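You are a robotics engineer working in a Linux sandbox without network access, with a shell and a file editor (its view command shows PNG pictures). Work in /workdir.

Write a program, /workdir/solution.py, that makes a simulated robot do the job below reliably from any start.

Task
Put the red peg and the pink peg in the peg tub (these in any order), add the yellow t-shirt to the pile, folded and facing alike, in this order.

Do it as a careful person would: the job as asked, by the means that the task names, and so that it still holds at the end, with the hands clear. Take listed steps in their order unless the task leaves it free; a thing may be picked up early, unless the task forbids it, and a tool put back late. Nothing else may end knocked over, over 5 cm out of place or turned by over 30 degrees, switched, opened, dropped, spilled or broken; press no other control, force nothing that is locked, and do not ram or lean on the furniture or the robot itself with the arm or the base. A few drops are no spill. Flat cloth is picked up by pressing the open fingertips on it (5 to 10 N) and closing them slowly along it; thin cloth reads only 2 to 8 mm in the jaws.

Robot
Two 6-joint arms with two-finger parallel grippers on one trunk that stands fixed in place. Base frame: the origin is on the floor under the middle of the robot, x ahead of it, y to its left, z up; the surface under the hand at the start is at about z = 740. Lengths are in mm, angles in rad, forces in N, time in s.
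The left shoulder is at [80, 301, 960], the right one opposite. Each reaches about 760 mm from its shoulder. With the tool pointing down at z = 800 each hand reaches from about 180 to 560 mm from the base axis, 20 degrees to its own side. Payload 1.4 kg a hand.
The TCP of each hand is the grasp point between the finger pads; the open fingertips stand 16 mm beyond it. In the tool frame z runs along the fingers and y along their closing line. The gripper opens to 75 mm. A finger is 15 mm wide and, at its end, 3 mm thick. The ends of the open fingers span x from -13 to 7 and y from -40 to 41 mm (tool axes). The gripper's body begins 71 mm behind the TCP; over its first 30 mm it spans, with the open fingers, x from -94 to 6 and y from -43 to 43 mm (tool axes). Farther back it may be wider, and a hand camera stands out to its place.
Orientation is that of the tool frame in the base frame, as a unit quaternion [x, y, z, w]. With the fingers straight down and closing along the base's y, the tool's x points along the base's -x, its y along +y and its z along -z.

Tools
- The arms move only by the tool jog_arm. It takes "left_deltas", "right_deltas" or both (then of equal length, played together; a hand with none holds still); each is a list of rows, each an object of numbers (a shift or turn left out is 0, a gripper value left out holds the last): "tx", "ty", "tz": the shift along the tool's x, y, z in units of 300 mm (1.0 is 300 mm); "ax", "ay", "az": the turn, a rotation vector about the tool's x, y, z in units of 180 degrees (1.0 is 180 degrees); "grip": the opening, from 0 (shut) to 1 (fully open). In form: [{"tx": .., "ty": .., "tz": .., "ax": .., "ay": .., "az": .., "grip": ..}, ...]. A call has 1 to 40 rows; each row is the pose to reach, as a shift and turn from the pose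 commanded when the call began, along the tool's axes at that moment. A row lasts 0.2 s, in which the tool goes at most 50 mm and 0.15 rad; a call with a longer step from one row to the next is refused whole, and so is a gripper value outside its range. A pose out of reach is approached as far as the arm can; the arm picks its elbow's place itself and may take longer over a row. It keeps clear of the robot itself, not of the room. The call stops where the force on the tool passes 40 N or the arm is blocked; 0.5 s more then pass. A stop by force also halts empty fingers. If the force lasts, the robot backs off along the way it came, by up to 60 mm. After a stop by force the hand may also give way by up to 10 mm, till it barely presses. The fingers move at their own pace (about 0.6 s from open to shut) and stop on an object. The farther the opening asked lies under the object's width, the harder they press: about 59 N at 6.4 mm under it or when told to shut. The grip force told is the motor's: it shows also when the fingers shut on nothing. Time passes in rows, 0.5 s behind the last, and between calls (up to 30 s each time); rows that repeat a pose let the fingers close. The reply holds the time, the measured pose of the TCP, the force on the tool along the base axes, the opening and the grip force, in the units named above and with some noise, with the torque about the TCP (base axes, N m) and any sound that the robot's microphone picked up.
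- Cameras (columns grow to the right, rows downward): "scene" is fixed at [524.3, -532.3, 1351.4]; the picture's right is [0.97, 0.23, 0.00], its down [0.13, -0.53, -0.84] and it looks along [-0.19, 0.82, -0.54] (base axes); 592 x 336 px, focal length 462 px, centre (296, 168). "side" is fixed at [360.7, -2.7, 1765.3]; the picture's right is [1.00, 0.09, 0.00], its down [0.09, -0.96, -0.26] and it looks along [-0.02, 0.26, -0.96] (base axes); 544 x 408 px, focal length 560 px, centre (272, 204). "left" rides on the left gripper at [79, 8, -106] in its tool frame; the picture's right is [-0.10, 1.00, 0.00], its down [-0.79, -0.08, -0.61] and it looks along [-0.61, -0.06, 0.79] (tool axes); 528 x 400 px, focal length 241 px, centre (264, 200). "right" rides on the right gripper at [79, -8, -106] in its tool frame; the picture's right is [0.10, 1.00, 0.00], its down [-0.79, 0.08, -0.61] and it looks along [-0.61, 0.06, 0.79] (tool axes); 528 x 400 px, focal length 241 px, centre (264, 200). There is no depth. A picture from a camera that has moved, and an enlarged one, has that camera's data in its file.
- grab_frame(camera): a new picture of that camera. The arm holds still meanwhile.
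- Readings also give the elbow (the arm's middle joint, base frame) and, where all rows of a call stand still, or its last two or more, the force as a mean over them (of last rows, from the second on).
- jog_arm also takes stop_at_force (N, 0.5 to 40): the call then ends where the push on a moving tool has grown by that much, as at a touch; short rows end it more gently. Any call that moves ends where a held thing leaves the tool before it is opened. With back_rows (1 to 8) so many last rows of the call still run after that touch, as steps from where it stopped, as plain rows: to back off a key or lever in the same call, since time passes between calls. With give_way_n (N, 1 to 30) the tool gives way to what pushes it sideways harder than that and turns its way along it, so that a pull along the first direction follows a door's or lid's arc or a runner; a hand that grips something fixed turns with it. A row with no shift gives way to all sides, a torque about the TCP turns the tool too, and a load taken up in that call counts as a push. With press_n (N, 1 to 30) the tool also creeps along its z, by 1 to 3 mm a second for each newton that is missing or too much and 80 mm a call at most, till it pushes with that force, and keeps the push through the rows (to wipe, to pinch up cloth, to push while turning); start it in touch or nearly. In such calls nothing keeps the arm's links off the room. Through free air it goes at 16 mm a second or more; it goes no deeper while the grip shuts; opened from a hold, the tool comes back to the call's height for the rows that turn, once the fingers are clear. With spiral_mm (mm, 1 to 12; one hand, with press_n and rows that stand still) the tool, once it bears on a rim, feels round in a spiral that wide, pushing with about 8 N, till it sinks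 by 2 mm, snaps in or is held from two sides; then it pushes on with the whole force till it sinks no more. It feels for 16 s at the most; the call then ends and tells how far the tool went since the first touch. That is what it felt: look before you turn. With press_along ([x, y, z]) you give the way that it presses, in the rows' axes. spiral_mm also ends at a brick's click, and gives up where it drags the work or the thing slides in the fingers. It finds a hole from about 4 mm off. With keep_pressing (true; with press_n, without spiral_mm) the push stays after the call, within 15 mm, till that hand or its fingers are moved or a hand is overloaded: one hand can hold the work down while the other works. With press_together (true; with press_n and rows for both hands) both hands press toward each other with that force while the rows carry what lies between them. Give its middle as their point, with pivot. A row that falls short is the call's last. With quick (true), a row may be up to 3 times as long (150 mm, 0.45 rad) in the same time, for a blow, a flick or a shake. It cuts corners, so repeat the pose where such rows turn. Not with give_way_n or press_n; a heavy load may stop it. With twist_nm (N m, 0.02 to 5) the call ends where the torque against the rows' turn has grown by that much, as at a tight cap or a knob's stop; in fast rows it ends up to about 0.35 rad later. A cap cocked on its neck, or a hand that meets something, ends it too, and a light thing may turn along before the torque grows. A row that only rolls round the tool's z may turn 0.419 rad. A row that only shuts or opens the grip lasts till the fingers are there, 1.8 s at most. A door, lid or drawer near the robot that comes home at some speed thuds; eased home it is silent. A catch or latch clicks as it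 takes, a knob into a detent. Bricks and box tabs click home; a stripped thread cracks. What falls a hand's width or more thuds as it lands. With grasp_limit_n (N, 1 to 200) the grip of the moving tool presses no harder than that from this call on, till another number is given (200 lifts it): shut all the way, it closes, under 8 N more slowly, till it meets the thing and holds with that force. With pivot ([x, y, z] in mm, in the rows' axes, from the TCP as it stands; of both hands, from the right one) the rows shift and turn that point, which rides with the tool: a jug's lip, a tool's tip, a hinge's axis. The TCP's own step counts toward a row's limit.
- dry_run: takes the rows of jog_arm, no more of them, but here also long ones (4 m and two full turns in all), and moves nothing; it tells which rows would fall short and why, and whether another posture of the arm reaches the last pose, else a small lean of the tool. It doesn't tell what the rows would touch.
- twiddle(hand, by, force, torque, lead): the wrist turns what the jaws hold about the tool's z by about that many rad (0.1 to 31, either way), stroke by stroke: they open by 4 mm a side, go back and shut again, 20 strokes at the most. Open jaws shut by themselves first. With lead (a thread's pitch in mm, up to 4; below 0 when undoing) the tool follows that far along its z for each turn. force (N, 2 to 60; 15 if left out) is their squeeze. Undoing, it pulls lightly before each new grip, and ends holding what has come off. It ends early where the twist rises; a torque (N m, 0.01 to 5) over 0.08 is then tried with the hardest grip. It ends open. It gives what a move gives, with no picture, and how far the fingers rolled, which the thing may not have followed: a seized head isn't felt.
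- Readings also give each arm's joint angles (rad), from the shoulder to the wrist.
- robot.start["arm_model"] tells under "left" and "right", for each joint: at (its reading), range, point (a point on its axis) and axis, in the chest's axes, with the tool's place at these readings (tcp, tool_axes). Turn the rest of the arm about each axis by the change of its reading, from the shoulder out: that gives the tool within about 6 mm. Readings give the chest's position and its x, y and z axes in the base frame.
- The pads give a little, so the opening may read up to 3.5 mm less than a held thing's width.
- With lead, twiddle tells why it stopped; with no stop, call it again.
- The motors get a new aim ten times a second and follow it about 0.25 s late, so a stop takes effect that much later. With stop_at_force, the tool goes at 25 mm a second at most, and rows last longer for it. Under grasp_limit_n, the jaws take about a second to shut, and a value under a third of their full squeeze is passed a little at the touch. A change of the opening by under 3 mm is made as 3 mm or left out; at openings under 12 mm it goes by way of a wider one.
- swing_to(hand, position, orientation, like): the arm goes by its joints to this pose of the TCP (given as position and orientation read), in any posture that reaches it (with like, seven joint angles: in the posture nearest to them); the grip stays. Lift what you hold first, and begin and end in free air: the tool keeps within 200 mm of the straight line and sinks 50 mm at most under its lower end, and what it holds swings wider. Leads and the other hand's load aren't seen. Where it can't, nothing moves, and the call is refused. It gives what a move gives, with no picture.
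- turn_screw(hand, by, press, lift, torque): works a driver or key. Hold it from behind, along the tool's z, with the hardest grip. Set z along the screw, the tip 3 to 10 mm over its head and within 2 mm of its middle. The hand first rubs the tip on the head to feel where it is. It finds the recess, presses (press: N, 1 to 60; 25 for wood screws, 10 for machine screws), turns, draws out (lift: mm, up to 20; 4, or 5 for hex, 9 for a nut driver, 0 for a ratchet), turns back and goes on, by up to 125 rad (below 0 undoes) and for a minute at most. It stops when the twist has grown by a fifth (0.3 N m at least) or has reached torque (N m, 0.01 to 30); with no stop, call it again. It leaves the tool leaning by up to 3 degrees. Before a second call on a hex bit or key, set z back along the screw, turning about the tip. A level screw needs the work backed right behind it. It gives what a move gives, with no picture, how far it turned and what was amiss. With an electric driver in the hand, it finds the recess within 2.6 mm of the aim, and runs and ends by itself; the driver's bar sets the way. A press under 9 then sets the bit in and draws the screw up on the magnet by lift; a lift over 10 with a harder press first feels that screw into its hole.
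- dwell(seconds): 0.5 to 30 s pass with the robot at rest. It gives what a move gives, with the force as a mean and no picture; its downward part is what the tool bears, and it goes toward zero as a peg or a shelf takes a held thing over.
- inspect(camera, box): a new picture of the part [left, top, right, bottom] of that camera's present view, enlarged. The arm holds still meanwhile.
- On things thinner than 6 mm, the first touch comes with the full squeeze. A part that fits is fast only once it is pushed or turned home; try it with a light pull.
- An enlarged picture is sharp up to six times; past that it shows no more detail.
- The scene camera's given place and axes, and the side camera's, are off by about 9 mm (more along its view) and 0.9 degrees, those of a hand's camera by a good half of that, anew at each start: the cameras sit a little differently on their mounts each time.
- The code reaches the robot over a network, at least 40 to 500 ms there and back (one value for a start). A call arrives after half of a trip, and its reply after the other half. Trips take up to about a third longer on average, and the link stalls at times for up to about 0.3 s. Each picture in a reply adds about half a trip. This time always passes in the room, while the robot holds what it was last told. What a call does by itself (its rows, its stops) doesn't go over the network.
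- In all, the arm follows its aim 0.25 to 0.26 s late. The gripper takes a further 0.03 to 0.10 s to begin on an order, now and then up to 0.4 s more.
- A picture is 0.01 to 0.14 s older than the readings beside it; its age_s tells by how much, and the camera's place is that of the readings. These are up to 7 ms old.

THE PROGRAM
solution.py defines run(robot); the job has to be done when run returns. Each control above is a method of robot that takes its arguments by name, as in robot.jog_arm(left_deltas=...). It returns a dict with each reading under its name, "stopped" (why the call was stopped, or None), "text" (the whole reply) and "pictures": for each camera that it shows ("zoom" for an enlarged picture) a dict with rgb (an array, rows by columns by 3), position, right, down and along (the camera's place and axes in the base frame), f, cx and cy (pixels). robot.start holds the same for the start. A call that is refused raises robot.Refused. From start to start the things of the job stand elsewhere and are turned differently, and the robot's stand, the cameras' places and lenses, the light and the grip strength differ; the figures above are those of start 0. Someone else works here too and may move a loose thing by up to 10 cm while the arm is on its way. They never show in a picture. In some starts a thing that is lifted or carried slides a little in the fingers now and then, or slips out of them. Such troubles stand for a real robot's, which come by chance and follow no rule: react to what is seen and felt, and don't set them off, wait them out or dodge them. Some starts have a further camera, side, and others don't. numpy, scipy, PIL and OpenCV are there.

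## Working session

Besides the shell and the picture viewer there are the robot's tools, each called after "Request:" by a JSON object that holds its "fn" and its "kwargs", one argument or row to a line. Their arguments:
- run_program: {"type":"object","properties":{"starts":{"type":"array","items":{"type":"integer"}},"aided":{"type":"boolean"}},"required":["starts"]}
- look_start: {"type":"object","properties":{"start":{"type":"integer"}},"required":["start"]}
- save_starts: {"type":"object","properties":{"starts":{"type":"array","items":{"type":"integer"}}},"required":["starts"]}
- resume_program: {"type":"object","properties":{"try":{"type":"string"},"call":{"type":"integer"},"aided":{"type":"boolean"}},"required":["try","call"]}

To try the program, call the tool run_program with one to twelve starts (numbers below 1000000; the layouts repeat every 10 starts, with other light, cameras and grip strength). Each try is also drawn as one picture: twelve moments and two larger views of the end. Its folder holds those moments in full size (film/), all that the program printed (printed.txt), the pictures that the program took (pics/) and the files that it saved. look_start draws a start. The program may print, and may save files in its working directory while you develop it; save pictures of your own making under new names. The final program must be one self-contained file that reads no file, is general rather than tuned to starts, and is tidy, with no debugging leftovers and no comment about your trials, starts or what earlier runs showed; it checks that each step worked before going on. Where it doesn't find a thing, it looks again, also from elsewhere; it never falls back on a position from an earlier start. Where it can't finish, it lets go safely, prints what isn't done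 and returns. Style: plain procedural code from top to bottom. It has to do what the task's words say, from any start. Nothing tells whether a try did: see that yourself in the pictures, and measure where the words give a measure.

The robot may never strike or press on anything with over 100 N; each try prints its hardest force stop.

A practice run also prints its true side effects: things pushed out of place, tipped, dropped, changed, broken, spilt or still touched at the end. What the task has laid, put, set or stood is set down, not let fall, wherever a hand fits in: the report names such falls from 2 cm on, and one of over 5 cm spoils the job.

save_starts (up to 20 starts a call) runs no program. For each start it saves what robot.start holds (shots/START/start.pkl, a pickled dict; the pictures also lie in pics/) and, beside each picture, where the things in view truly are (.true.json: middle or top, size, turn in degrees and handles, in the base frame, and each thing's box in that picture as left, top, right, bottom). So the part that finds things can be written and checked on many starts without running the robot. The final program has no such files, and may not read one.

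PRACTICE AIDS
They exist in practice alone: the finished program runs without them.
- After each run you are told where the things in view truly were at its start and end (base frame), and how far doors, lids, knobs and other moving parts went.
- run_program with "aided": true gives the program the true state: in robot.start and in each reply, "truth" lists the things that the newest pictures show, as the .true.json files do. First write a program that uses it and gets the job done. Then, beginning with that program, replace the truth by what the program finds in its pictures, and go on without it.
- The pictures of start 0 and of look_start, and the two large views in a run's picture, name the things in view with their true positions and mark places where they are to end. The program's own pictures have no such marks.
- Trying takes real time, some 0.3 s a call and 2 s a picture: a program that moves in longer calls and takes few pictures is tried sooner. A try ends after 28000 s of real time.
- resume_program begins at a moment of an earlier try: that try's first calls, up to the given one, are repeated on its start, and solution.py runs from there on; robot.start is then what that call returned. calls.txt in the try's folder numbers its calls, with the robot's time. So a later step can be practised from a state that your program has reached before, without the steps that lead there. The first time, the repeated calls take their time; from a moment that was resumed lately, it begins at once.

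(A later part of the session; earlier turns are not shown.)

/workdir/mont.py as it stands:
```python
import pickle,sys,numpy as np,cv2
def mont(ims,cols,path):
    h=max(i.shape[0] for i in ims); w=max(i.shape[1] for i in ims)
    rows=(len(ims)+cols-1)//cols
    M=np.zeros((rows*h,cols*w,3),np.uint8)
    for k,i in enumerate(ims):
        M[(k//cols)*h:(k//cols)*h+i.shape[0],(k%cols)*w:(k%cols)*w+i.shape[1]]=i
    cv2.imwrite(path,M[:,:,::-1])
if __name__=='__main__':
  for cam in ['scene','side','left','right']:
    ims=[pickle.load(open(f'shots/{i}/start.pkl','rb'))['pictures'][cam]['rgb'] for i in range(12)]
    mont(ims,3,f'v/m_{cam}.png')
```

View /workdir/v/m_scene.png

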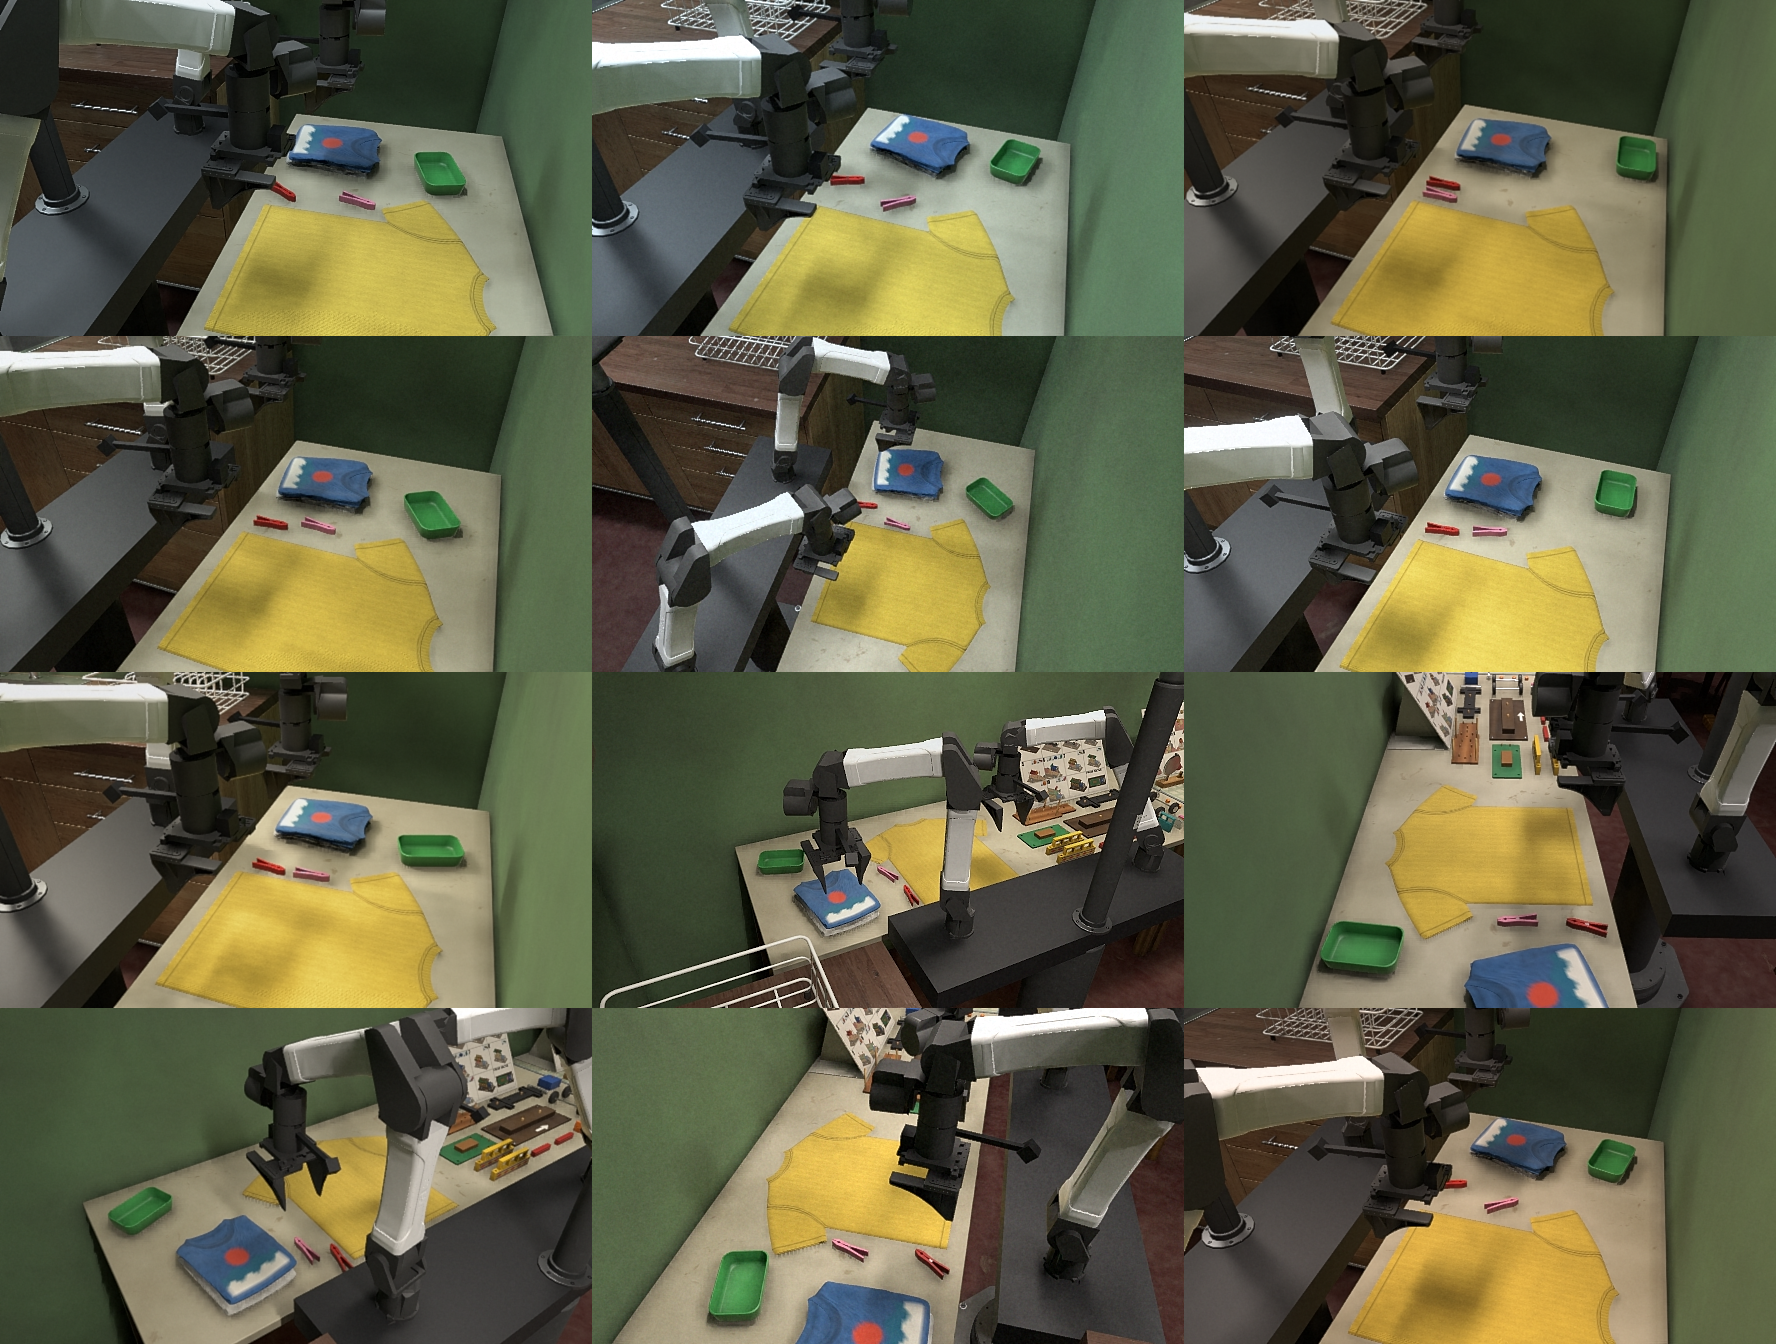

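View /workdir/v/m_side.png

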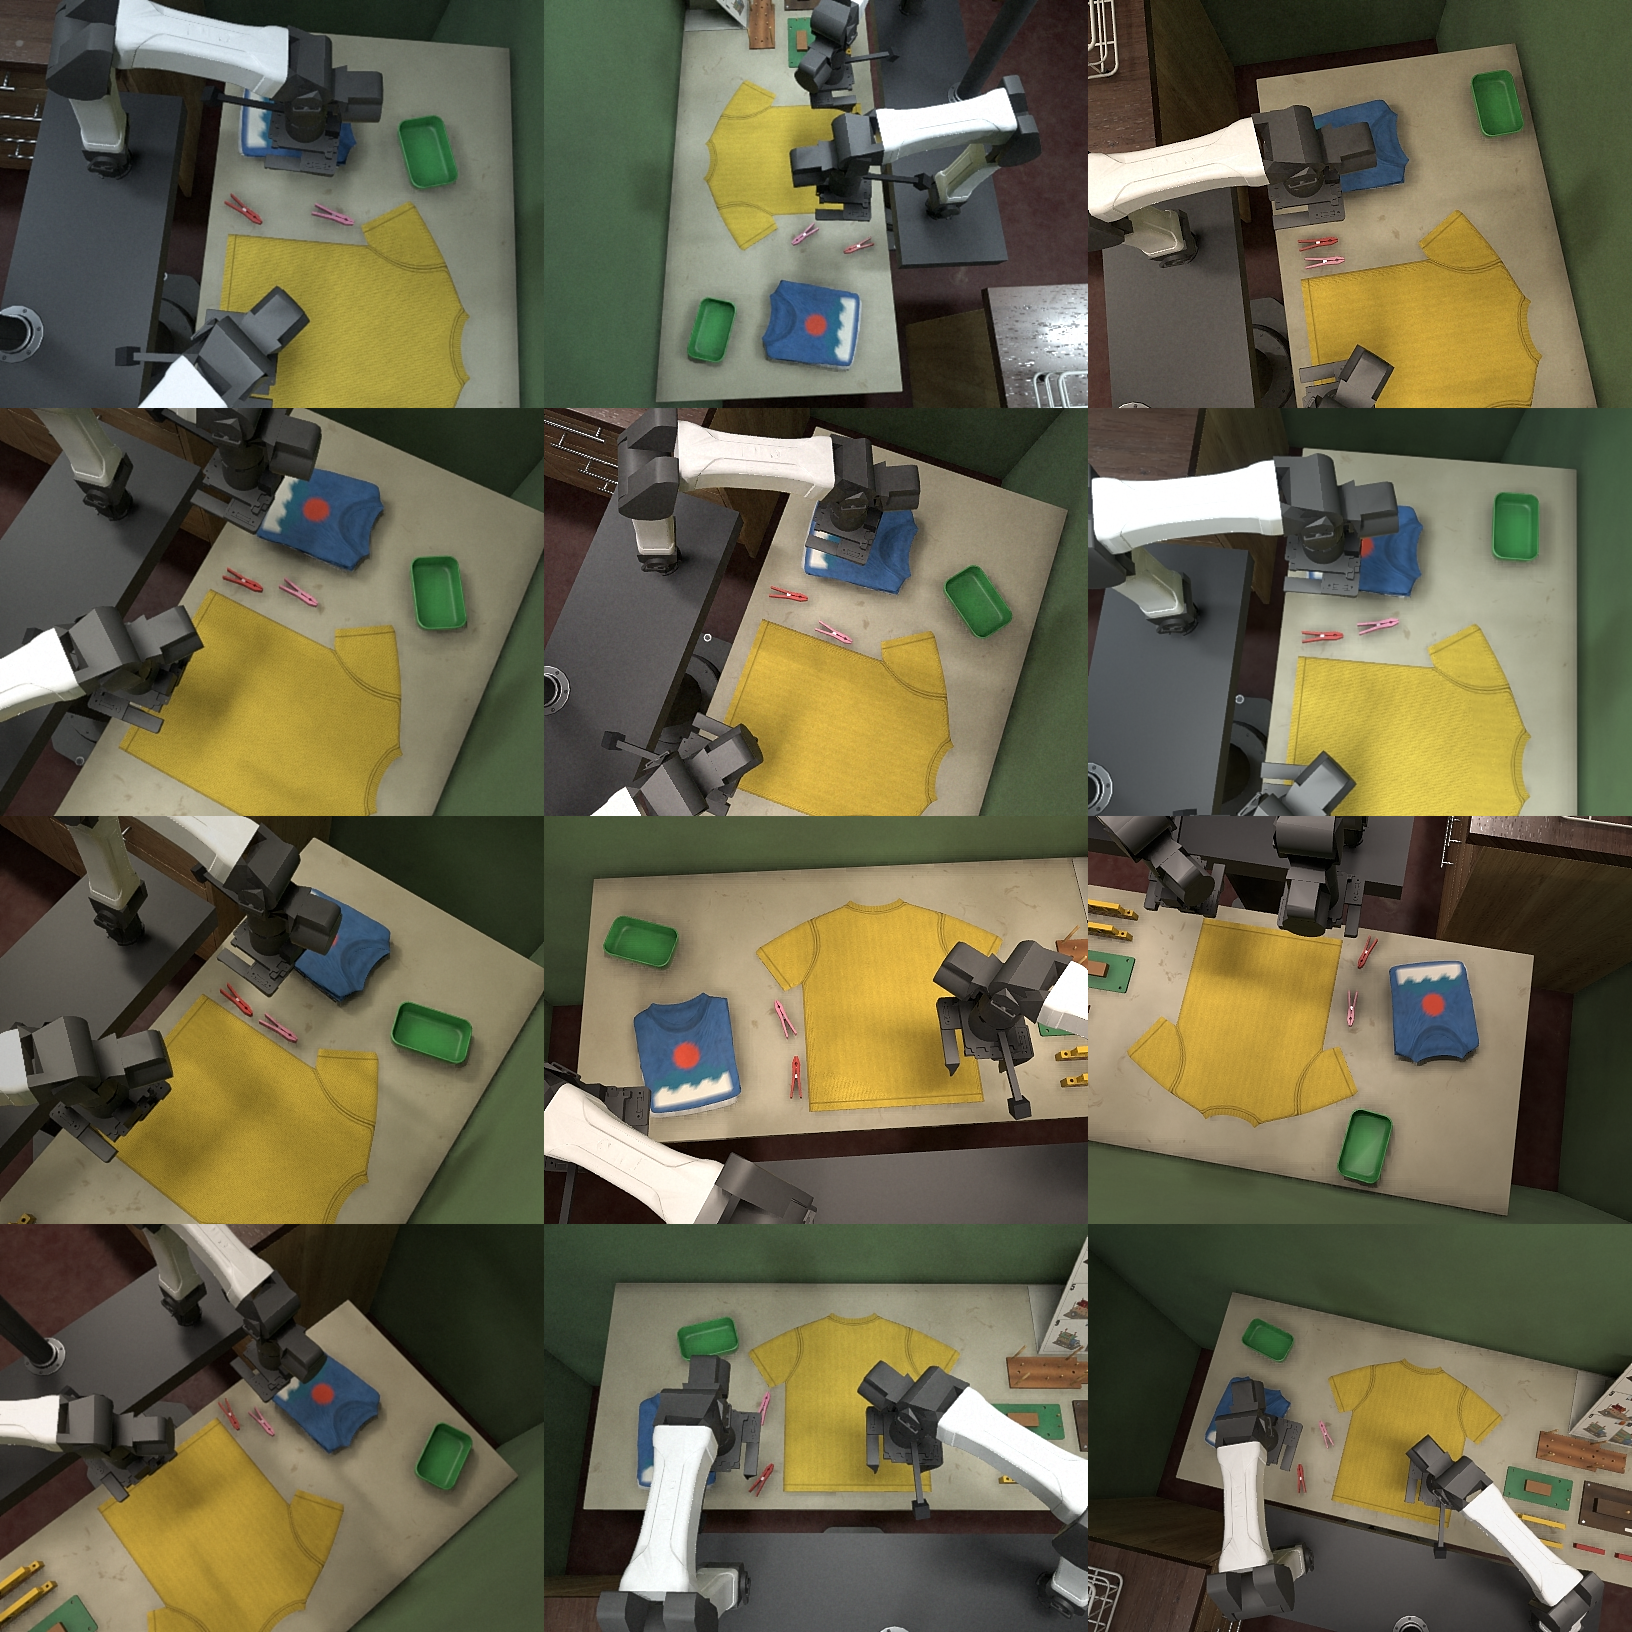

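Request:
{"fn": "look_start", "kwargs": {
  "start": 7
}}

```text
time: 0.0
left_position: [157.2, 542.2, 1003.1]
left_orientation: [-0.006, 1.0, 0.016, -0.003]
left_force: [0.9, -0.6, -0.6]
left_torque: [-0.03, 0.0, 0.02]
left_grip_width: 75.1
left_finger_force: 0.1
left_joint angles: [-1.031, 0.012, 0.0, 1.723, 1.382, 1.592, -1.019]
left_elbow: [71.9, 320.1, 1224.0]
right_position: [270.2, 13.2, 952.6]
right_orientation: [-0.01, 1.0, 0.012, 0.0]
right_force: [-0.2, 0.7, -0.1]
right_torque: [0.02, 0.02, 0.0]
right_grip_width: 75.1
right_finger_force: 0.1
right_joint angles: [0.885, 0.504, 0.0, 1.3, 1.319, 1.555, 0.862]
right_elbow: [153.0, -186.0, 1191.0]
chest position: [-0.0, 0.1, 960.1]
chest axes: [[1.0, -0.0004, 0.0], [0.0004, 1.0, 0.0], [0.0, 0.0, 1.0]]
pictures: runs/002_start7/pics/000_scene.png, runs/002_start7/pics/000_right.png, runs/002_start7/pics/000_left.png, runs/002_start7/pics/000_side.png
```

```bash
cd /workdir; python3 -c "
import pickle,cv2,numpy as np
for i in [7,8]:
    s=pickle.load(open(f'shots/{i}/start.pkl','rb'))
    im=s['pictures']['side']['rgb']
    cv2.imwrite(f'v/side{i}.png',cv2.resize(im,None,fx=2.5,fy=2.5,interpolation=cv2.INTER_CUBIC)[:,:,::-1])
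for i in range(20):
    s=pickle.load(open(f'shots/{i}/start.pkl','rb'))
    print(i,[(c,np.round(p['position']).tolist(),p['f'],p['rgb'].shape) for c,p in s['pictures'].items() if c in('scene','side')], s['pictures']['left']['f'],s['pictures']['left']['rgb'].shape, s['chest position'])
"
```

```text
0 [('scene', [524.0, -532.0, 1351.0], 461.6, (336, 592, 3)), ('side', [361.0, -3.0, 1765.0], 560.5, (408, 544, 3))] 241.4 (400, 528, 3) [-0.1, 0.0, 960.0]
1 [('scene', [602.0, -429.0, 1438.0], 461.6, (336, 592, 3)), ('side', [362.0, 593.0, 1788.0], 413.1, (408, 544, 3))] 241.4 (400, 528, 3) [-0.1, -0.0, 959.9]
2 [('scene', [644.0, -484.0, 1434.0], 461.6, (336, 592, 3)), ('side', [360.0, 141.0, 1840.0], 541.0, (408, 544, 3))] 241.4 (400, 528, 3) [-0.0, 0.1, 960.0]
3 [('scene', [665.0, -433.0, 1406.0], 461.6, (336, 592, 3)), ('side', [527.0, 24.0, 1759.0], 560.5, (408, 544, 3))] 241.4 (400, 528, 3) [-0.0, -0.1, 960.0]
4 [('scene', [568.0, -475.0, 1916.0], 461.6, (336, 592, 3)), ('side', [412.0, 159.0, 1806.0], 522.2, (408, 544, 3))] 241.4 (400, 528, 3) [-0.0, -0.0, 960.1]
5 [('scene', [632.0, -364.0, 1504.0], 461.6, (336, 592, 3)), ('side', [394.0, 116.0, 1812.0], 560.5, (408, 544, 3))] 241.4 (400, 528, 3) [0.1, -0.1, 960.1]
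6 [('scene', [617.0, -436.0, 1364.0], 461.6, (336, 592, 3)), ('side', [584.0, 28.0, 1731.0], 560.5, (408, 544, 3))] 241.4 (400, 528, 3) [0.1, 0.2, 960.1]
7 [('scene', [-566.0, 765.0, 1601.0], 461.6, (336, 592, 3)), ('side', [83.0, 272.0, 1773.0], 548.7, (408, 544, 3))] 241.4 (400, 528, 3) [-0.0, 0.1, 960.1]
8 [('scene', [485.0, 945.0, 1473.0], 461.6, (336, 592, 3)), ('side', [639.0, 430.0, 1762.0], 459.6, (408, 544, 3))] 241.4 (400, 528, 3) [0.1, 0.0, 960.0]
9 [('scene', [-253.0, 700.0, 1462.0], 461.6, (336, 592, 3)), ('side', [613.0, 106.0, 1818.0], 486.0, (408, 544, 3))] 241.4 (400, 528, 3) [-0.1, -0.0, 960.1]
10 [('scene', [241.0, 849.0, 1502.0], 461.6, (336, 592, 3)), ('side', [118.0, 151.0, 1753.0], 445.9, (408, 544, 3))] 241.4 (400, 528, 3) [0.0, 0.2, 960.1]
11 [('scene', [566.0, -427.0, 1456.0], 461.6, (336, 592, 3)), ('side', [269.0, 200.0, 1830.0], 383.1, (408, 544, 3))] 241.4 (400, 528, 3) [-0.0, -0.1, 959.9]
12 [('scene', [600.0, -350.0, 1600.0], 461.6, (336, 592, 3)), ('side', [68.0, 192.0, 1776.0], 443.5, (408, 544, 3))] 241.4 (400, 528, 3) [0.1, -0.1, 959.8]
13 [('scene', [612.0, -420.0, 1447.0], 461.6, (336, 592, 3)), ('side', [668.0, 143.0, 1750.0], 552.5, (408, 544, 3))] 241.4 (400, 528, 3) [-0.1, -0.1, 960.0]
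14 [('scene', [629.0, 748.0, 1624.0], 368.6, (336, 592, 3)), ('side', [598.0, -50.0, 1738.0], 560.5, (408, 544, 3))] 241.4 (400, 528, 3) [0.1, 0.1, 960.1]
15 [('scene', [630.0, -444.0, 1399.0], 461.6, (336, 592, 3)), ('side', [497.0, -192.0, 2078.0], 560.5, (408, 544, 3))] 241.4 (400, 528, 3) [0.0, -0.1, 960.0]
16 [('scene', [361.0, 813.0, 1611.0], 445.4, (336, 592, 3)), ('side', [545.0, 57.0, 1748.0], 560.5, (408, 544, 3))] 241.4 (400, 528, 3) [0.1, -0.2, 959.9]
17 [('scene', [623.0, 826.0, 1642.0], 328.5, (336, 592, 3)), ('side', [276.0, 10.0, 1768.0], 531.8, (408, 544, 3))] 241.4 (400, 528, 3) [0.1, 0.1, 959.9]
18 [('scene', [377.0, 1007.0, 1386.0], 461.6, (336, 592, 3)), ('side', [269.0, -38.0, 1743.0], 560.5, (408, 544, 3))] 241.4 (400, 528, 3) [-0.0, -0.1, 960.2]
19 [('scene', [-219.0, 766.0, 1446.0], 461.6, (336, 592, 3)), ('side', [580.0, -167.0, 2117.0], 560.5, (408, 544, 3))] 241.4 (400, 528, 3) [-0.1, 0.1, 959.8]
```

View /workdir/v/side7.png

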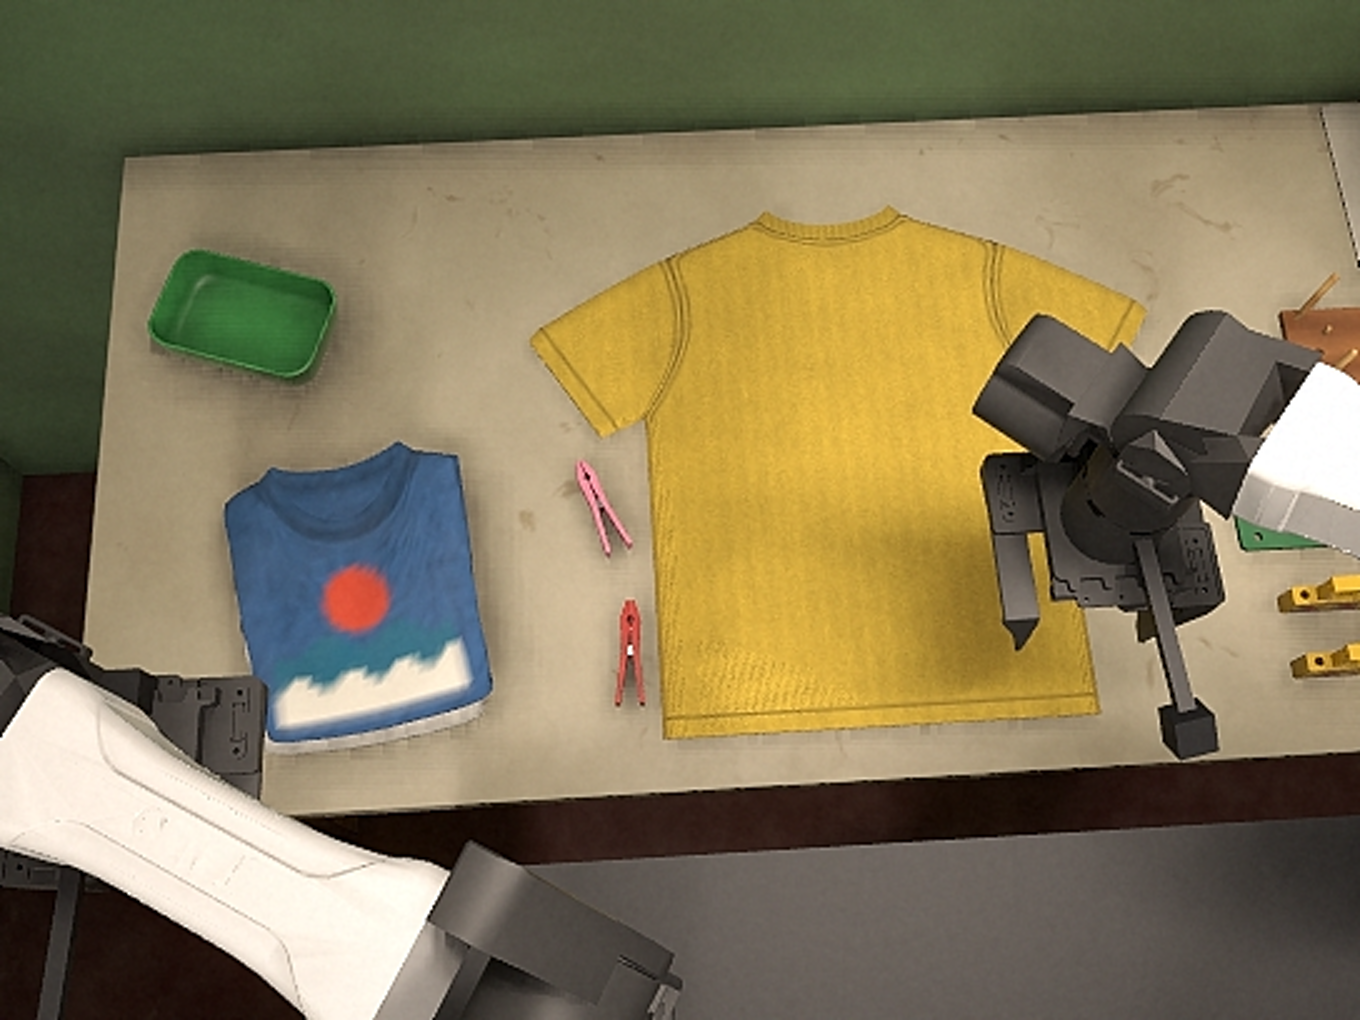

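```bash
cd /workdir; cat > kin.py <<'E'
import numpy as np
from scipy.spatial.transform import Rotation as Rot
def rot(axis,a):
    x,y,z=axis; c,s=np.cos(a),np.sin(a); C=1-c
    return np.array([[c+x*x*C,x*y*C-z*s,x*z*C+y*s],[y*x*C+z*s,c+y*y*C,y*z*C-x*s],[z*x*C-y*s,z*y*C+x*s,c+z*z*C]])
J=[0,1,3,4,5,6]
class Arm:
    def __init__(s,m,chest=(0,0,960)):
        s.at=np.array(m['at'])[J]; s.rng=np.array(m['range'])[J]
        s.pt=np.array(m['point'])[J]+chest; s.ax=np.array(m['axis'])[J]; s.ax/=np.linalg.norm(s.ax,axis=1)[:,None]
        s.tcp=np.array(m['tcp'])+chest; s.R=Rot.from_matrix(np.array(m['tool_axes']).T).as_matrix()
    def fk(s,q):
        R=np.eye(3); t=np.zeros(3); P=[];A=[]
        for i in range(6):
            P.append(R@s.pt[i]+t); A.append(R@s.ax[i])
            Ri=rot(s.ax[i],q[i]-s.at[i]); t=t+R@(s.pt[i]-Ri@s.pt[i]); R=R@Ri
        return R@s.tcp+t,R@s.R,np.array(P),np.array(A)
    def ik(s,p,R,q=None):
        q=s.at.copy() if q is None else q.copy()
        for it in range(60):
            pp,RR,P,A=s.fk(q)
            e=np.r_[p-pp,200*Rot.from_matrix(R@RR.T).as_rotvec()]
            if np.linalg.norm(e)<0.2: break
            Jm=np.r_[np.cross(A,pp-P).T,200*A.T]
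            dq=Jm.T@np.linalg.solve(Jm@Jm.T+100*np.eye(6),e)
            dq*=min(1,0.4/np.abs(dq).max())
            q=np.clip(q+dq,s.rng[:,0],s.rng[:,1])
        return q,np.linalg.norm(e)
R0=np.diag([-1.,1,-1])
def tool(yaw,tilt=0,tdir=None):
    tdir=yaw if tdir is None else tdir
    return rot([np.sin(tdir),-np.cos(tdir),0],tilt)@rot([0,0,1],yaw)@R0
if __name__=='__main__':
    import pickle
    s=pickle.load(open('shots/0/start.pkl','rb'))
    a=Arm(s['arm_model']['left'])
    print(a.fk(a.at)[:2])
    for z in (750,850,950,1050):
      for roll in (0,45,90,115):
        out=[]
        for tilt in (0,15,30,45,60):
            q=None;ok=[]
            for r in range(100,800,10):
                q,e=a.ik(np.array([60+r,300,z]),tool(np.radians(roll),np.radians(tilt),0),q if ok else None)
                if e<1: ok.append(r)
            out.append((min(ok),max(ok)) if ok else None)
        print(z,roll,out)
E
python3 kin.py
```

```text
(array([340. , 323.6, 950. ]), array([[-0.99975794,  0.02101423,  0.00651614],
       [ 0.02108496,  0.99971736,  0.01098271],
       [-0.00628351,  0.01111744, -0.99991846]]))
750 0 [(100, 490), (120, 550), (190, 610), (250, 670), (330, 720)]
750 45 [(100, 500), (130, 560), (200, 620), (250, 680), (100, 720)]
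750 90 [(100, 530), (160, 590), (220, 650), (260, 700), (100, 730)]
750 115 [(110, 550), (180, 610), (240, 670), (280, 710), (100, 740)]
850 0 [(100, 470), (100, 530), (100, 600), (140, 660), (280, 720)]
850 45 [(100, 480), (100, 550), (100, 610), (100, 670), (100, 720)]
850 90 [(100, 510), (100, 580), (100, 640), (100, 700), (100, 740)]
850 115 [(100, 530), (100, 600), (100, 660), (100, 710), (100, 750)]
950 0 [(100, 410), (100, 500), (100, 570), (100, 640), (160, 700)]
950 45 [(100, 420), (100, 510), (100, 580), (100, 650), (130, 710)]
950 90 [(100, 450), (100, 540), (100, 610), (120, 680), (140, 730)]
950 115 [(100, 470), (100, 560), (110, 630), (130, 690), (150, 740)]
1050 0 [None, (120, 410), (100, 500), (100, 580), (100, 660)]
1050 45 [None, (130, 420), (100, 520), (120, 600), (140, 670)]
1050 90 [None, (150, 460), (120, 560), (140, 630), (150, 690)]
1050 115 [None, (160, 490), (140, 580), (150, 650), (160, 710)]
```

```bash
cd /workdir; cat > lib.py <<'E'
import time
import numpy as np, cv2
from scipy.spatial.transform import Rotation as Rot
R0=np.diag([-1.,1,-1])
S={}
def rot(axis,a):
    return Rot.from_rotvec(np.array(axis,float)*a).as_matrix()
def tool(yaw,tilt=0,tdir=None):
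    tdir=yaw if tdir is None else tdir
    yaw,tilt,tdir=np.radians([yaw,tilt,tdir])
    return rot([np.sin(tdir),-np.cos(tdir),0],tilt)@rot([0,0,1],yaw)@R0
def note(r,tag=''):
    S['r']=r
    if tag:
        print(tag,'t',r['time'],r['stopped'],*[f"| {h[0]} {r[h+'_position']} F{r[h+'_force']} w{r[h+'_grip_width']} ff{r[h+'_finger_force']}" for h in('left','right') if h+'_position' in r])
    return r
def pose(h):
    r=S['r']; return np.array(r[h+'_position']),Rot.from_quat(r[h+'_orientation']).as_matrix()
def row(p0,Ra,p,R,g=None):
    d=Ra.T@(p-p0)/300; a=Rot.from_matrix(Ra.T@R).as_rotvec()/np.pi
    o=dict(zip(('tx','ty','tz','ax','ay','az'),map(float,np.r_[d,a])))
    if g is not None: o['grip']=float(g)
    return o
def go(robot,tag='',step=40,turn=0.12,**kw):
    # kw: left=[(p,R,grip),...] way points
    hs=[h for h in('left','right') if h in kw]; W={h:kw.pop(h) for h in hs}
    cur={h:pose(h) for h in hs}; path={h:[] for h in hs}; prev=dict(cur)
    for k in range(len(W[hs[0]])):
        n=1; T={}
        for h in hs:
            p,R,g=W[h][k]; p=prev[h][0] if p is None else np.array(p,float); R=prev[h][1] if R is None else R
            rv=Rot.from_matrix(R@prev[h][1].T).as_rotvec(); T[h]=(p,R,g,rv)
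            n=max(n,int(np.ceil(np.linalg.norm(p-prev[h][0])/step)),int(np.ceil(np.linalg.norm(rv)/turn)))
        for h in hs:
            p,R,g,rv=T[h]
            for i in range(1,n+1):
                path[h].append((prev[h][0]+(p-prev[h][0])*i/n,Rot.from_rotvec(rv*i/n).as_matrix()@prev[h][1],g))
            prev[h]=(p,R)
    N=len(path[hs[0]])
    for a in range(0,N,40):
        base={h:cur[h] if a==0 else path[h][a-1][:2] for h in hs}
        r=robot.jog_arm(**{h+'_deltas':[row(*base[h],*w) for w in path[h][a:a+40]] for h in hs},**kw)
        note(r,tag)
        if r['stopped']: break
    return r
def snap(robot,*cams):
    return [note(robot.grab_frame(camera=c)) for c in cams]
E
cat > e1.py <<'E'
def run(robot):
    t0=time.time()
    note(robot.start,'start')
    r=go(robot,'over',left=[((300,185,800),tool(0),1)],right=[((330,-50,930),tool(30),1)])
    print(r['text']); print(r.keys(), list(r['pictures'])); print(r.get('truth'))
    r=go(robot,'near',left=[((300,185,775),tool(0),1)])
    r=note(robot.jog_arm(left_deltas=[{}]*10,press_n=7),'press'); print(r['text'])
    snap(robot,'left','scene')
    r=note(robot.jog_arm(left_deltas=[{'grip':g} for g in np.linspace(0.9,0,10)]+[{'grip':0}]*2,press_n=7),'close'); print(r['text'])
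    snap(robot,'left','scene')
    r=go(robot,'lift',step=20,left=[((300,170,830),tool(0),0)])
    snap(robot,'left','scene')
    r=go(robot,'over',step=20,left=[((300,110,810),tool(0),0),((300,85,775),tool(0),0)])
    snap(robot,'left','scene')
    r=go(robot,'open',left=[(None,None,0.4)]*3)
    r=go(robot,'up',step=20,left=[((300,85,850),tool(0),None),((250,350,950),tool(0),None)])
    r=snap(robot,'left','scene','side'); print(r[-1].get('truth'))
    print('real',time.time()-t0)
E
cat lib.py e1.py > solution.py
```

```text
(no output)
```

Request:
{"fn": "run_program", "kwargs": {
  "starts": [0],
  "aided": true
}}

```text
start 0: the program crashed; ended at 14 s after 8 calls; force stops 0; side effects: child tee is still touched; picture: runs/003_start0/film.png
truly, at the start (base frame, mm): red peg middle [286.0, 262.0, 748.0], turned -32.0 degrees; peg tub middle [622.0, 402.0, 757.0], turned -75.0 degrees; pink peg middle [454.0, 266.0, 748.0], turned -16.0 degrees; yellow t-shirt middle [491.0, 50.0, 742.0], its own corners (two of the hem, then the upper outer ends) [[259.0, -117.0, 742.0], [260.0, 216.0, 742.0], [606.0, 302.0, 743.0], [606.0, -203.0, 743.0]], the middle of its top edge [694.0, 50.0, 742.0], 100% lying open; folded blue t-shirt middle [376.0, 452.0, 771.0], turned -88.0 degrees; folded white t-shirt middle [374.0, 456.0, 750.0], turned -91.0 degrees; side panel middle [285.0, -345.0, 768.0], turned -90.0 degrees; side panel middle [337.0, -345.0, 768.0], turned -90.0 degrees; green roof middle [425.0, -341.0, 750.0], turned -90.0 degrees
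truly, at the end (base frame, mm): red peg middle [286.0, 262.0, 748.0], turned -32.0 degrees; peg tub middle [622.0, 402.0, 757.0], turned -75.0 degrees; pink peg middle [454.0, 266.0, 748.0], turned -16.0 degrees; yellow t-shirt middle [487.0, 56.0, 743.0], its own corners (two of the hem, then the upper outer ends) [[248.0, -95.0, 742.0], [291.0, 198.0, 742.0], [602.0, 303.0, 742.0], [590.0, -198.0, 742.0]], the middle of its top edge [690.0, 50.0, 742.0], 99% lying open; folded blue t-shirt middle [376.0, 452.0, 771.0], turned -88.0 degrees; folded white t-shirt middle [374.0, 456.0, 750.0], turned -91.0 degrees; green roof middle [425.0, -341.0, 750.0], turned -90.0 degrees
rientation: [-0.009, 1.0, -0.005, 0.011]
left_force: [-0.3, 2.1, 11.2]
left_mean force: [0.43, 1.21, 6.69]
left_torque: [-0.23, 0.07, -0.01]
left_grip_width: 75.0
left_finger_force: 0.1
left_joint angles: [0.384, 0.501, 0.0, 2.185, 0.431, 1.571, 0.403]
left_elbow: [195.9, 245.1, 1192.0]
right_position: [322.5, -52.3, 934.2]
right_orientation: [-0.258, 0.966, -0.006, -0.004]
right_force: [-8.4, -6.4, -2.6]
right_mean force: [-9.23, -6.53, -2.66]
right_torque: [-0.05, 0.04, -0.11]
right_grip_width: 75.0
right_finger_force: 0.1
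right_joint angles: [0.733, 0.534, 0.0, 1.328, 1.29, 1.576, 0.213]
right_elbow: [175.3, -197.1, 1186.8]
left joints allow a turn about the tool's z of: [2.618, -1.571]
chest position: [-0.2, 0.0, 960.0]
chest axes: [[1.0, 0.0, 0.0001], [0.0, 1.0, 0.0], [-0.0001, 0.0, 1.0]]
close t 13.3 None | l [309.2, 168.7, 756.9] F[-2.5, 0.0, 10.3] w4.1 ff58.3 | r [323.2, -52.0, 934.6] F[-7.0, -5.6, -1.3] w75.0 ff0.1
time: 13.3
left_position: [309.2, 168.7, 756.9]
left_orientation: [-0.016, 0.999, -0.036, 0.011]
left_force: [-2.5, 0.0, 10.3]
left_mean force: [-0.52, 0.38, 11.11]
left_torque: [-0.12, -0.11, -0.03]
left_grip_width: 4.1
left_finger_force: 58.3
left_joint angles: [0.387, 0.503, 0.0, 2.183, 0.405, 1.513, 0.421]
left_elbow: [196.0, 244.1, 1191.1]
right_position: [323.2, -52.0, 934.6]
right_orientation: [-0.257, 0.966, -0.004, -0.002]
right_force: [-7.0, -5.6, -1.3]
right_mean force: [-8.17, -6.12, -2.28]
right_torque: [-0.08, 0.07, -0.08]
right_grip_width: 75.0
right_finger_force: 0.1
right_joint angles: [0.733, 0.536, 0.0, 1.325, 1.29, 1.576, 0.213]
right_elbow: [175.3, -197.1, 1186.8]
left joints allow a turn about the tool's z of: [2.618, -1.571]
chest position: [-0.2, -0.1, 960.0]
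chest axes: [[1.0, 0.0, 0.0001], [0.0, 1.0, 0.0001], [-0.0001, -0.0001, 1.0]]
Traceback (most recent call last):
  File "solution.py", line 58, in run
    r=go(robot,'lift',step=20,left=[((300,170,830),tool(0),0)])
  File "solution.py", line 27, in go
    cur={h:pose(h) for h in hs}; path={h:[] for h in hs}; prev=dict(cur)
           ~~~~^^^
  File "solution.py", line 18, in pose
    r=S['r']; return np.array(r[h+'_position']),Rot.from_quat(r[h+'_orientation']).as_matrix()
                              ~^^^^^^^^^^^^^^^
KeyError: 'left_position'
```

```bash
cd /workdir; ls -R runs/003_start0; cat runs/003_start0/calls.txt | cut -c1-300; grep -v '^left_\|^right_\|^chest' runs/003_start0/printed.txt | cut -c1-600 | head -30
```

```text
runs/003_start0:
calls.txt
film
film.png
pics
printed.txt
solution.py

runs/003_start0/film:
00_0s.png
01_0s.png
02_5s.png
03_5s.png
04_6s.png
05_6s.png
06_13s.png
07_13s.png
08_14s.png
09_14s.png
10_14s.png
11_14s.png

runs/003_start0/pics:
000_left.json
000_left.png
000_right.json
000_right.png
000_scene.json
000_scene.png
000_side.json
000_side.png
005_left.json
005_left.png
006_scene.json
006_scene.png
009_left.json
009_left.png
010_scene.json
010_scene.png
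1 1.8 s jog_arm
2 2.7 s jog_arm
3 5.4 s jog_arm
4 5.5 s grab_frame
5 5.8 s grab_frame
6 13.3 s jog_arm
7 13.5 s grab_frame
8 13.7 s grab_frame
start t 0.0 None | l [340.3, 323.5, 950.0] F[0.2, 0.4, -0.6] w75.0 ff0.1 | r [272.4, -4.1, 951.4] F[-0.8, -0.2, 0.3] w75.0 ff0.0
over t 1.8 None | l [298.2, 188.1, 807.6] F[0.7, -0.1, 2.3] w75.0 ff0.1 | r [320.0, -52.5, 933.8] F[-10.1, -7.5, -3.5] w75.0 ff0.0
time: 1.8
left joints allow a turn about the tool's z of: [2.618, -1.745]
right joints allow a turn about the tool's z of: [1.92, -2.269]
dict_keys(['stopped', 'text', 'time', 'left_position', 'left_orientation', 'left_force', 'left_torque', 'left_grip_width', 'left_finger_force', 'left_joint angles', 'left_elbow', 'right_position', 'right_orientation', 'right_force', 'right_torque', 'right_grip_width', 'right_finger_force', 'right_joint angles', 'right_elbow', "left joints allow a turn about the tool's z of", "right joints allow a turn about the tool's z of", 'chest position', 'chest axes', 'truth', 'pictures']) []
[{'name': 'red peg', 'centre': [286.0, 262.0, 748.0], 'size': [80.0, 22.0, 16.0], 'yaw': -32.0, 'tilt': 0, 'foot_top_z': [740.0, 756.0]}, {'name': 'peg tub', 'centre': [622.0, 402.0, 757.0], 'size': [140.0, 90.0, 35.0], 'yaw': -75.0, 'tilt': 0, 'foot_top_z': [740.0, 775.0]}, {'name': 'pink peg', 'centre': [454.0, 266.0, 748.0], 'size': [80.0, 22.0, 16.0], 'yaw': -16.0, 'tilt': 0, 'foot_top_z': [740.0, 756.0]}, {'name': 'yellow t-shirt', 'centre': [491.0, 50.0, 742.0], 'corners': [[259.0, -117.0, 742.0], [606.0, -203.0, 743.0], [606.0, 302.0, 743.0], [260.0, 216.0, 742.0]], 'top_z': 748.0, 'own
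near t 2.7 None | l [299.7, 185.0, 774.4] F[0.5, 0.8, 3.0] w75.0 ff0.1 | r [322.1, -52.4, 934.1] F[-9.7, -5.6, -3.0] w75.0 ff0.0
press t 5.4 None | l [307.7, 181.2, 756.9] F[-0.3, 2.1, 11.2] w75.0 ff0.1 | r [322.5, -52.3, 934.2] F[-8.4, -6.4, -2.6] w75.0 ff0.1
time: 5.4
left joints allow a turn about the tool's z of: [2.618, -1.571]
close t 13.3 None | l [309.2, 168.7, 756.9] F[-2.5, 0.0, 10.3] w4.1 ff58.3 | r [323.2, -52.0, 934.6] F[-7.0, -5.6, -1.3] w75.0 ff0.1
time: 13.3
left joints allow a turn about the tool's z of: [2.618, -1.571]
Traceback (most recent call last):
  File "solution.py", line 58, in run
    r=go(robot,'lift',step=20,left=[((300,170,830),tool(0),0)])
  File "solution.py", line 27, in go
    cur={h:pose(h) for h in hs}; path={h:[] for h in hs}; prev=dict(cur)
           ~~~~^^^
  File "solution.py", line 18, in pose
    r=S['r']; return np.array(r[h+'_position']),Rot.from_quat(r[h+'_orientation']).as_matrix()
                              ~^^^^^^^^^^^^^^^
KeyError: 'left_position'
```

View /workdir/runs/003_start0/film.png

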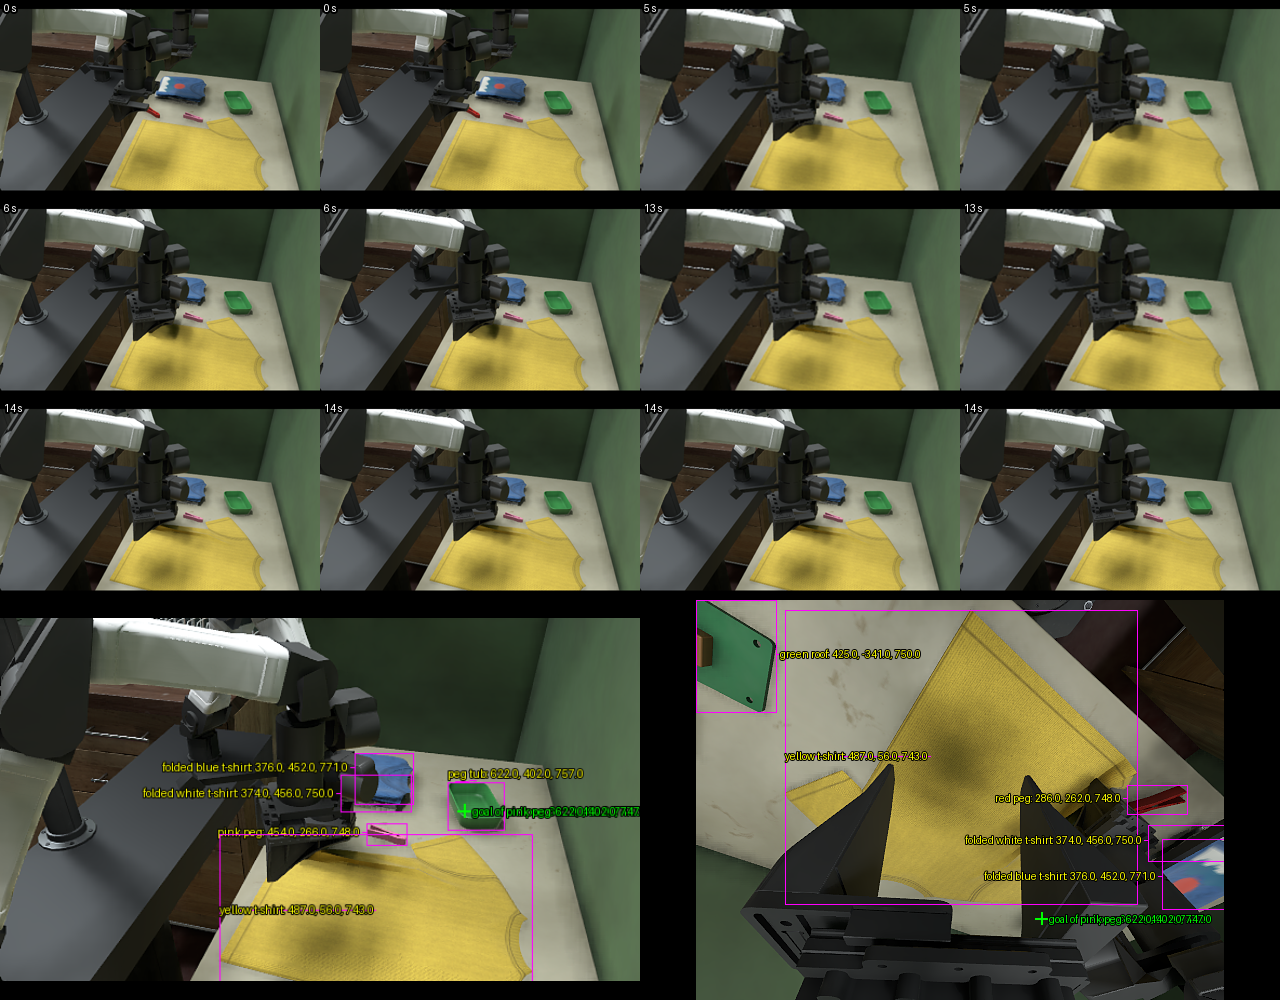

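```bash
cd /workdir; cat > pv.py <<'E'
import sys,glob,cv2,numpy as np
from mont import mont
# pv.py rundir cols scale pattern...
d=sys.argv[1]; cols=int(sys.argv[2]); sc=float(sys.argv[3])
fs=[]
for p in sys.argv[4:]: fs+=sorted(glob.glob(f'runs/{d}*/{p}.png' if '/' in p else f'runs/{d}*/pics/{p}.png'))
fs=[f for f in fs if '/pics/000_' not in f or '000' in ''.join(sys.argv[4:])]
ims=[]
for f in fs:
    im=cv2.resize(cv2.imread(f),None,fx=sc,fy=sc,interpolation=cv2.INTER_CUBIC if sc>1 else cv2.INTER_AREA)
    cv2.putText(im,f.split('/')[1][:14]+' '+f.split('/')[-1][:-4],(4,14),0,0.5,(255,255,255),1)
    ims.append(im[:,:,::-1])
mont(ims,cols,'v/p.png'); print(len(ims))
E
python3 pv.py 003 2 1.3 '*'
sed -i "s/    S\['r'\]=r/    if 'left_position' in r: S['r']=r/" lib.py
```

```text
4
```

View /workdir/v/p.png

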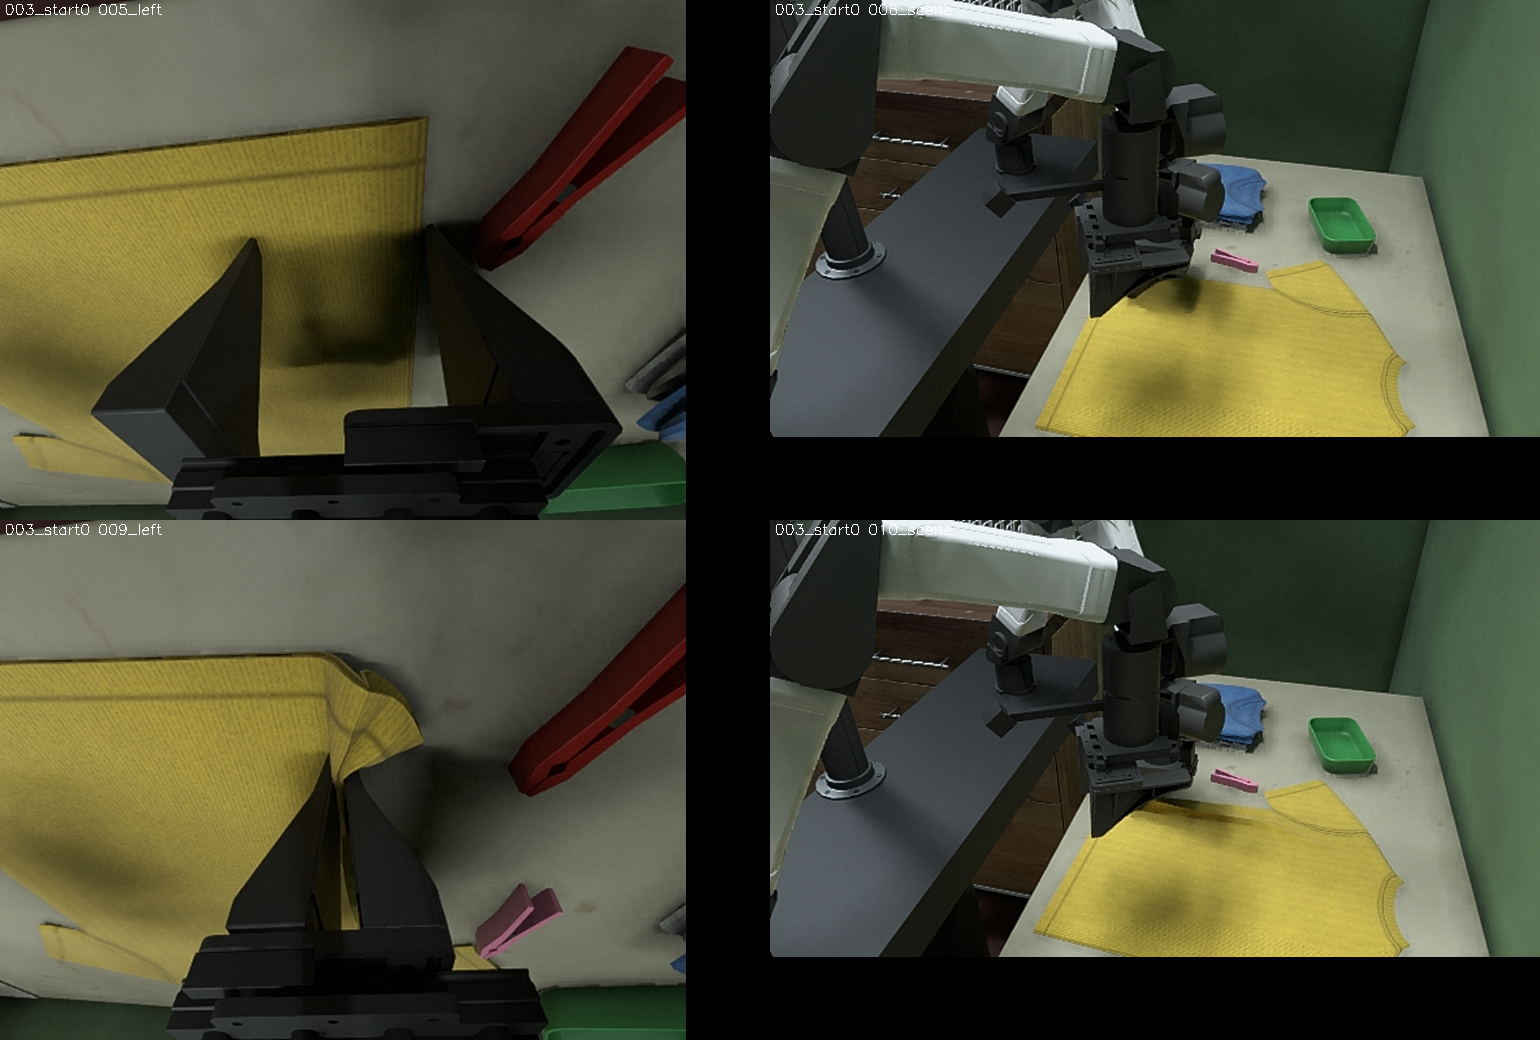

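```bash
cd /workdir; cat > e2.py <<'E'
def sh(r):
    for t in r.get('truth',[]):
        if 'yellow' in t['name']: print('   shirt',t['own_corners'],t['neck'],t['top_z'],t['lies_open'])
def run(robot):
    t0=time.time()
    note(robot.dwell(seconds=0.5),'start'); print('real',time.time()-t0)
    r=go(robot,'lift',step=20,left=[((300,150,830),tool(0),0)]); print('real',time.time()-t0)
    sh(snap(robot,'left','scene')[-1]); print('real',time.time()-t0)
    r=go(robot,'over',step=20,left=[((300,100,820),tool(0),0),((300,70,775),tool(0),0)]); print('real',time.time()-t0)
    sh(snap(robot,'left','scene')[-1]); print('real',time.time()-t0)
    r=go(robot,'open',left=[(None,None,0.4)]*3); print('real',time.time()-t0)
    r=go(robot,'up',step=30,left=[((300,70,850),tool(0),None),((250,350,950),tool(0),None)]); print('real',time.time()-t0)
    r=snap(robot,'right','scene','side'); sh(r[-1])
    print('real',time.time()-t0)
    robot.dwell(seconds=5)
    print('real',time.time()-t0)
E
cat lib.py e2.py > solution.py
```

```text
(no output)
```

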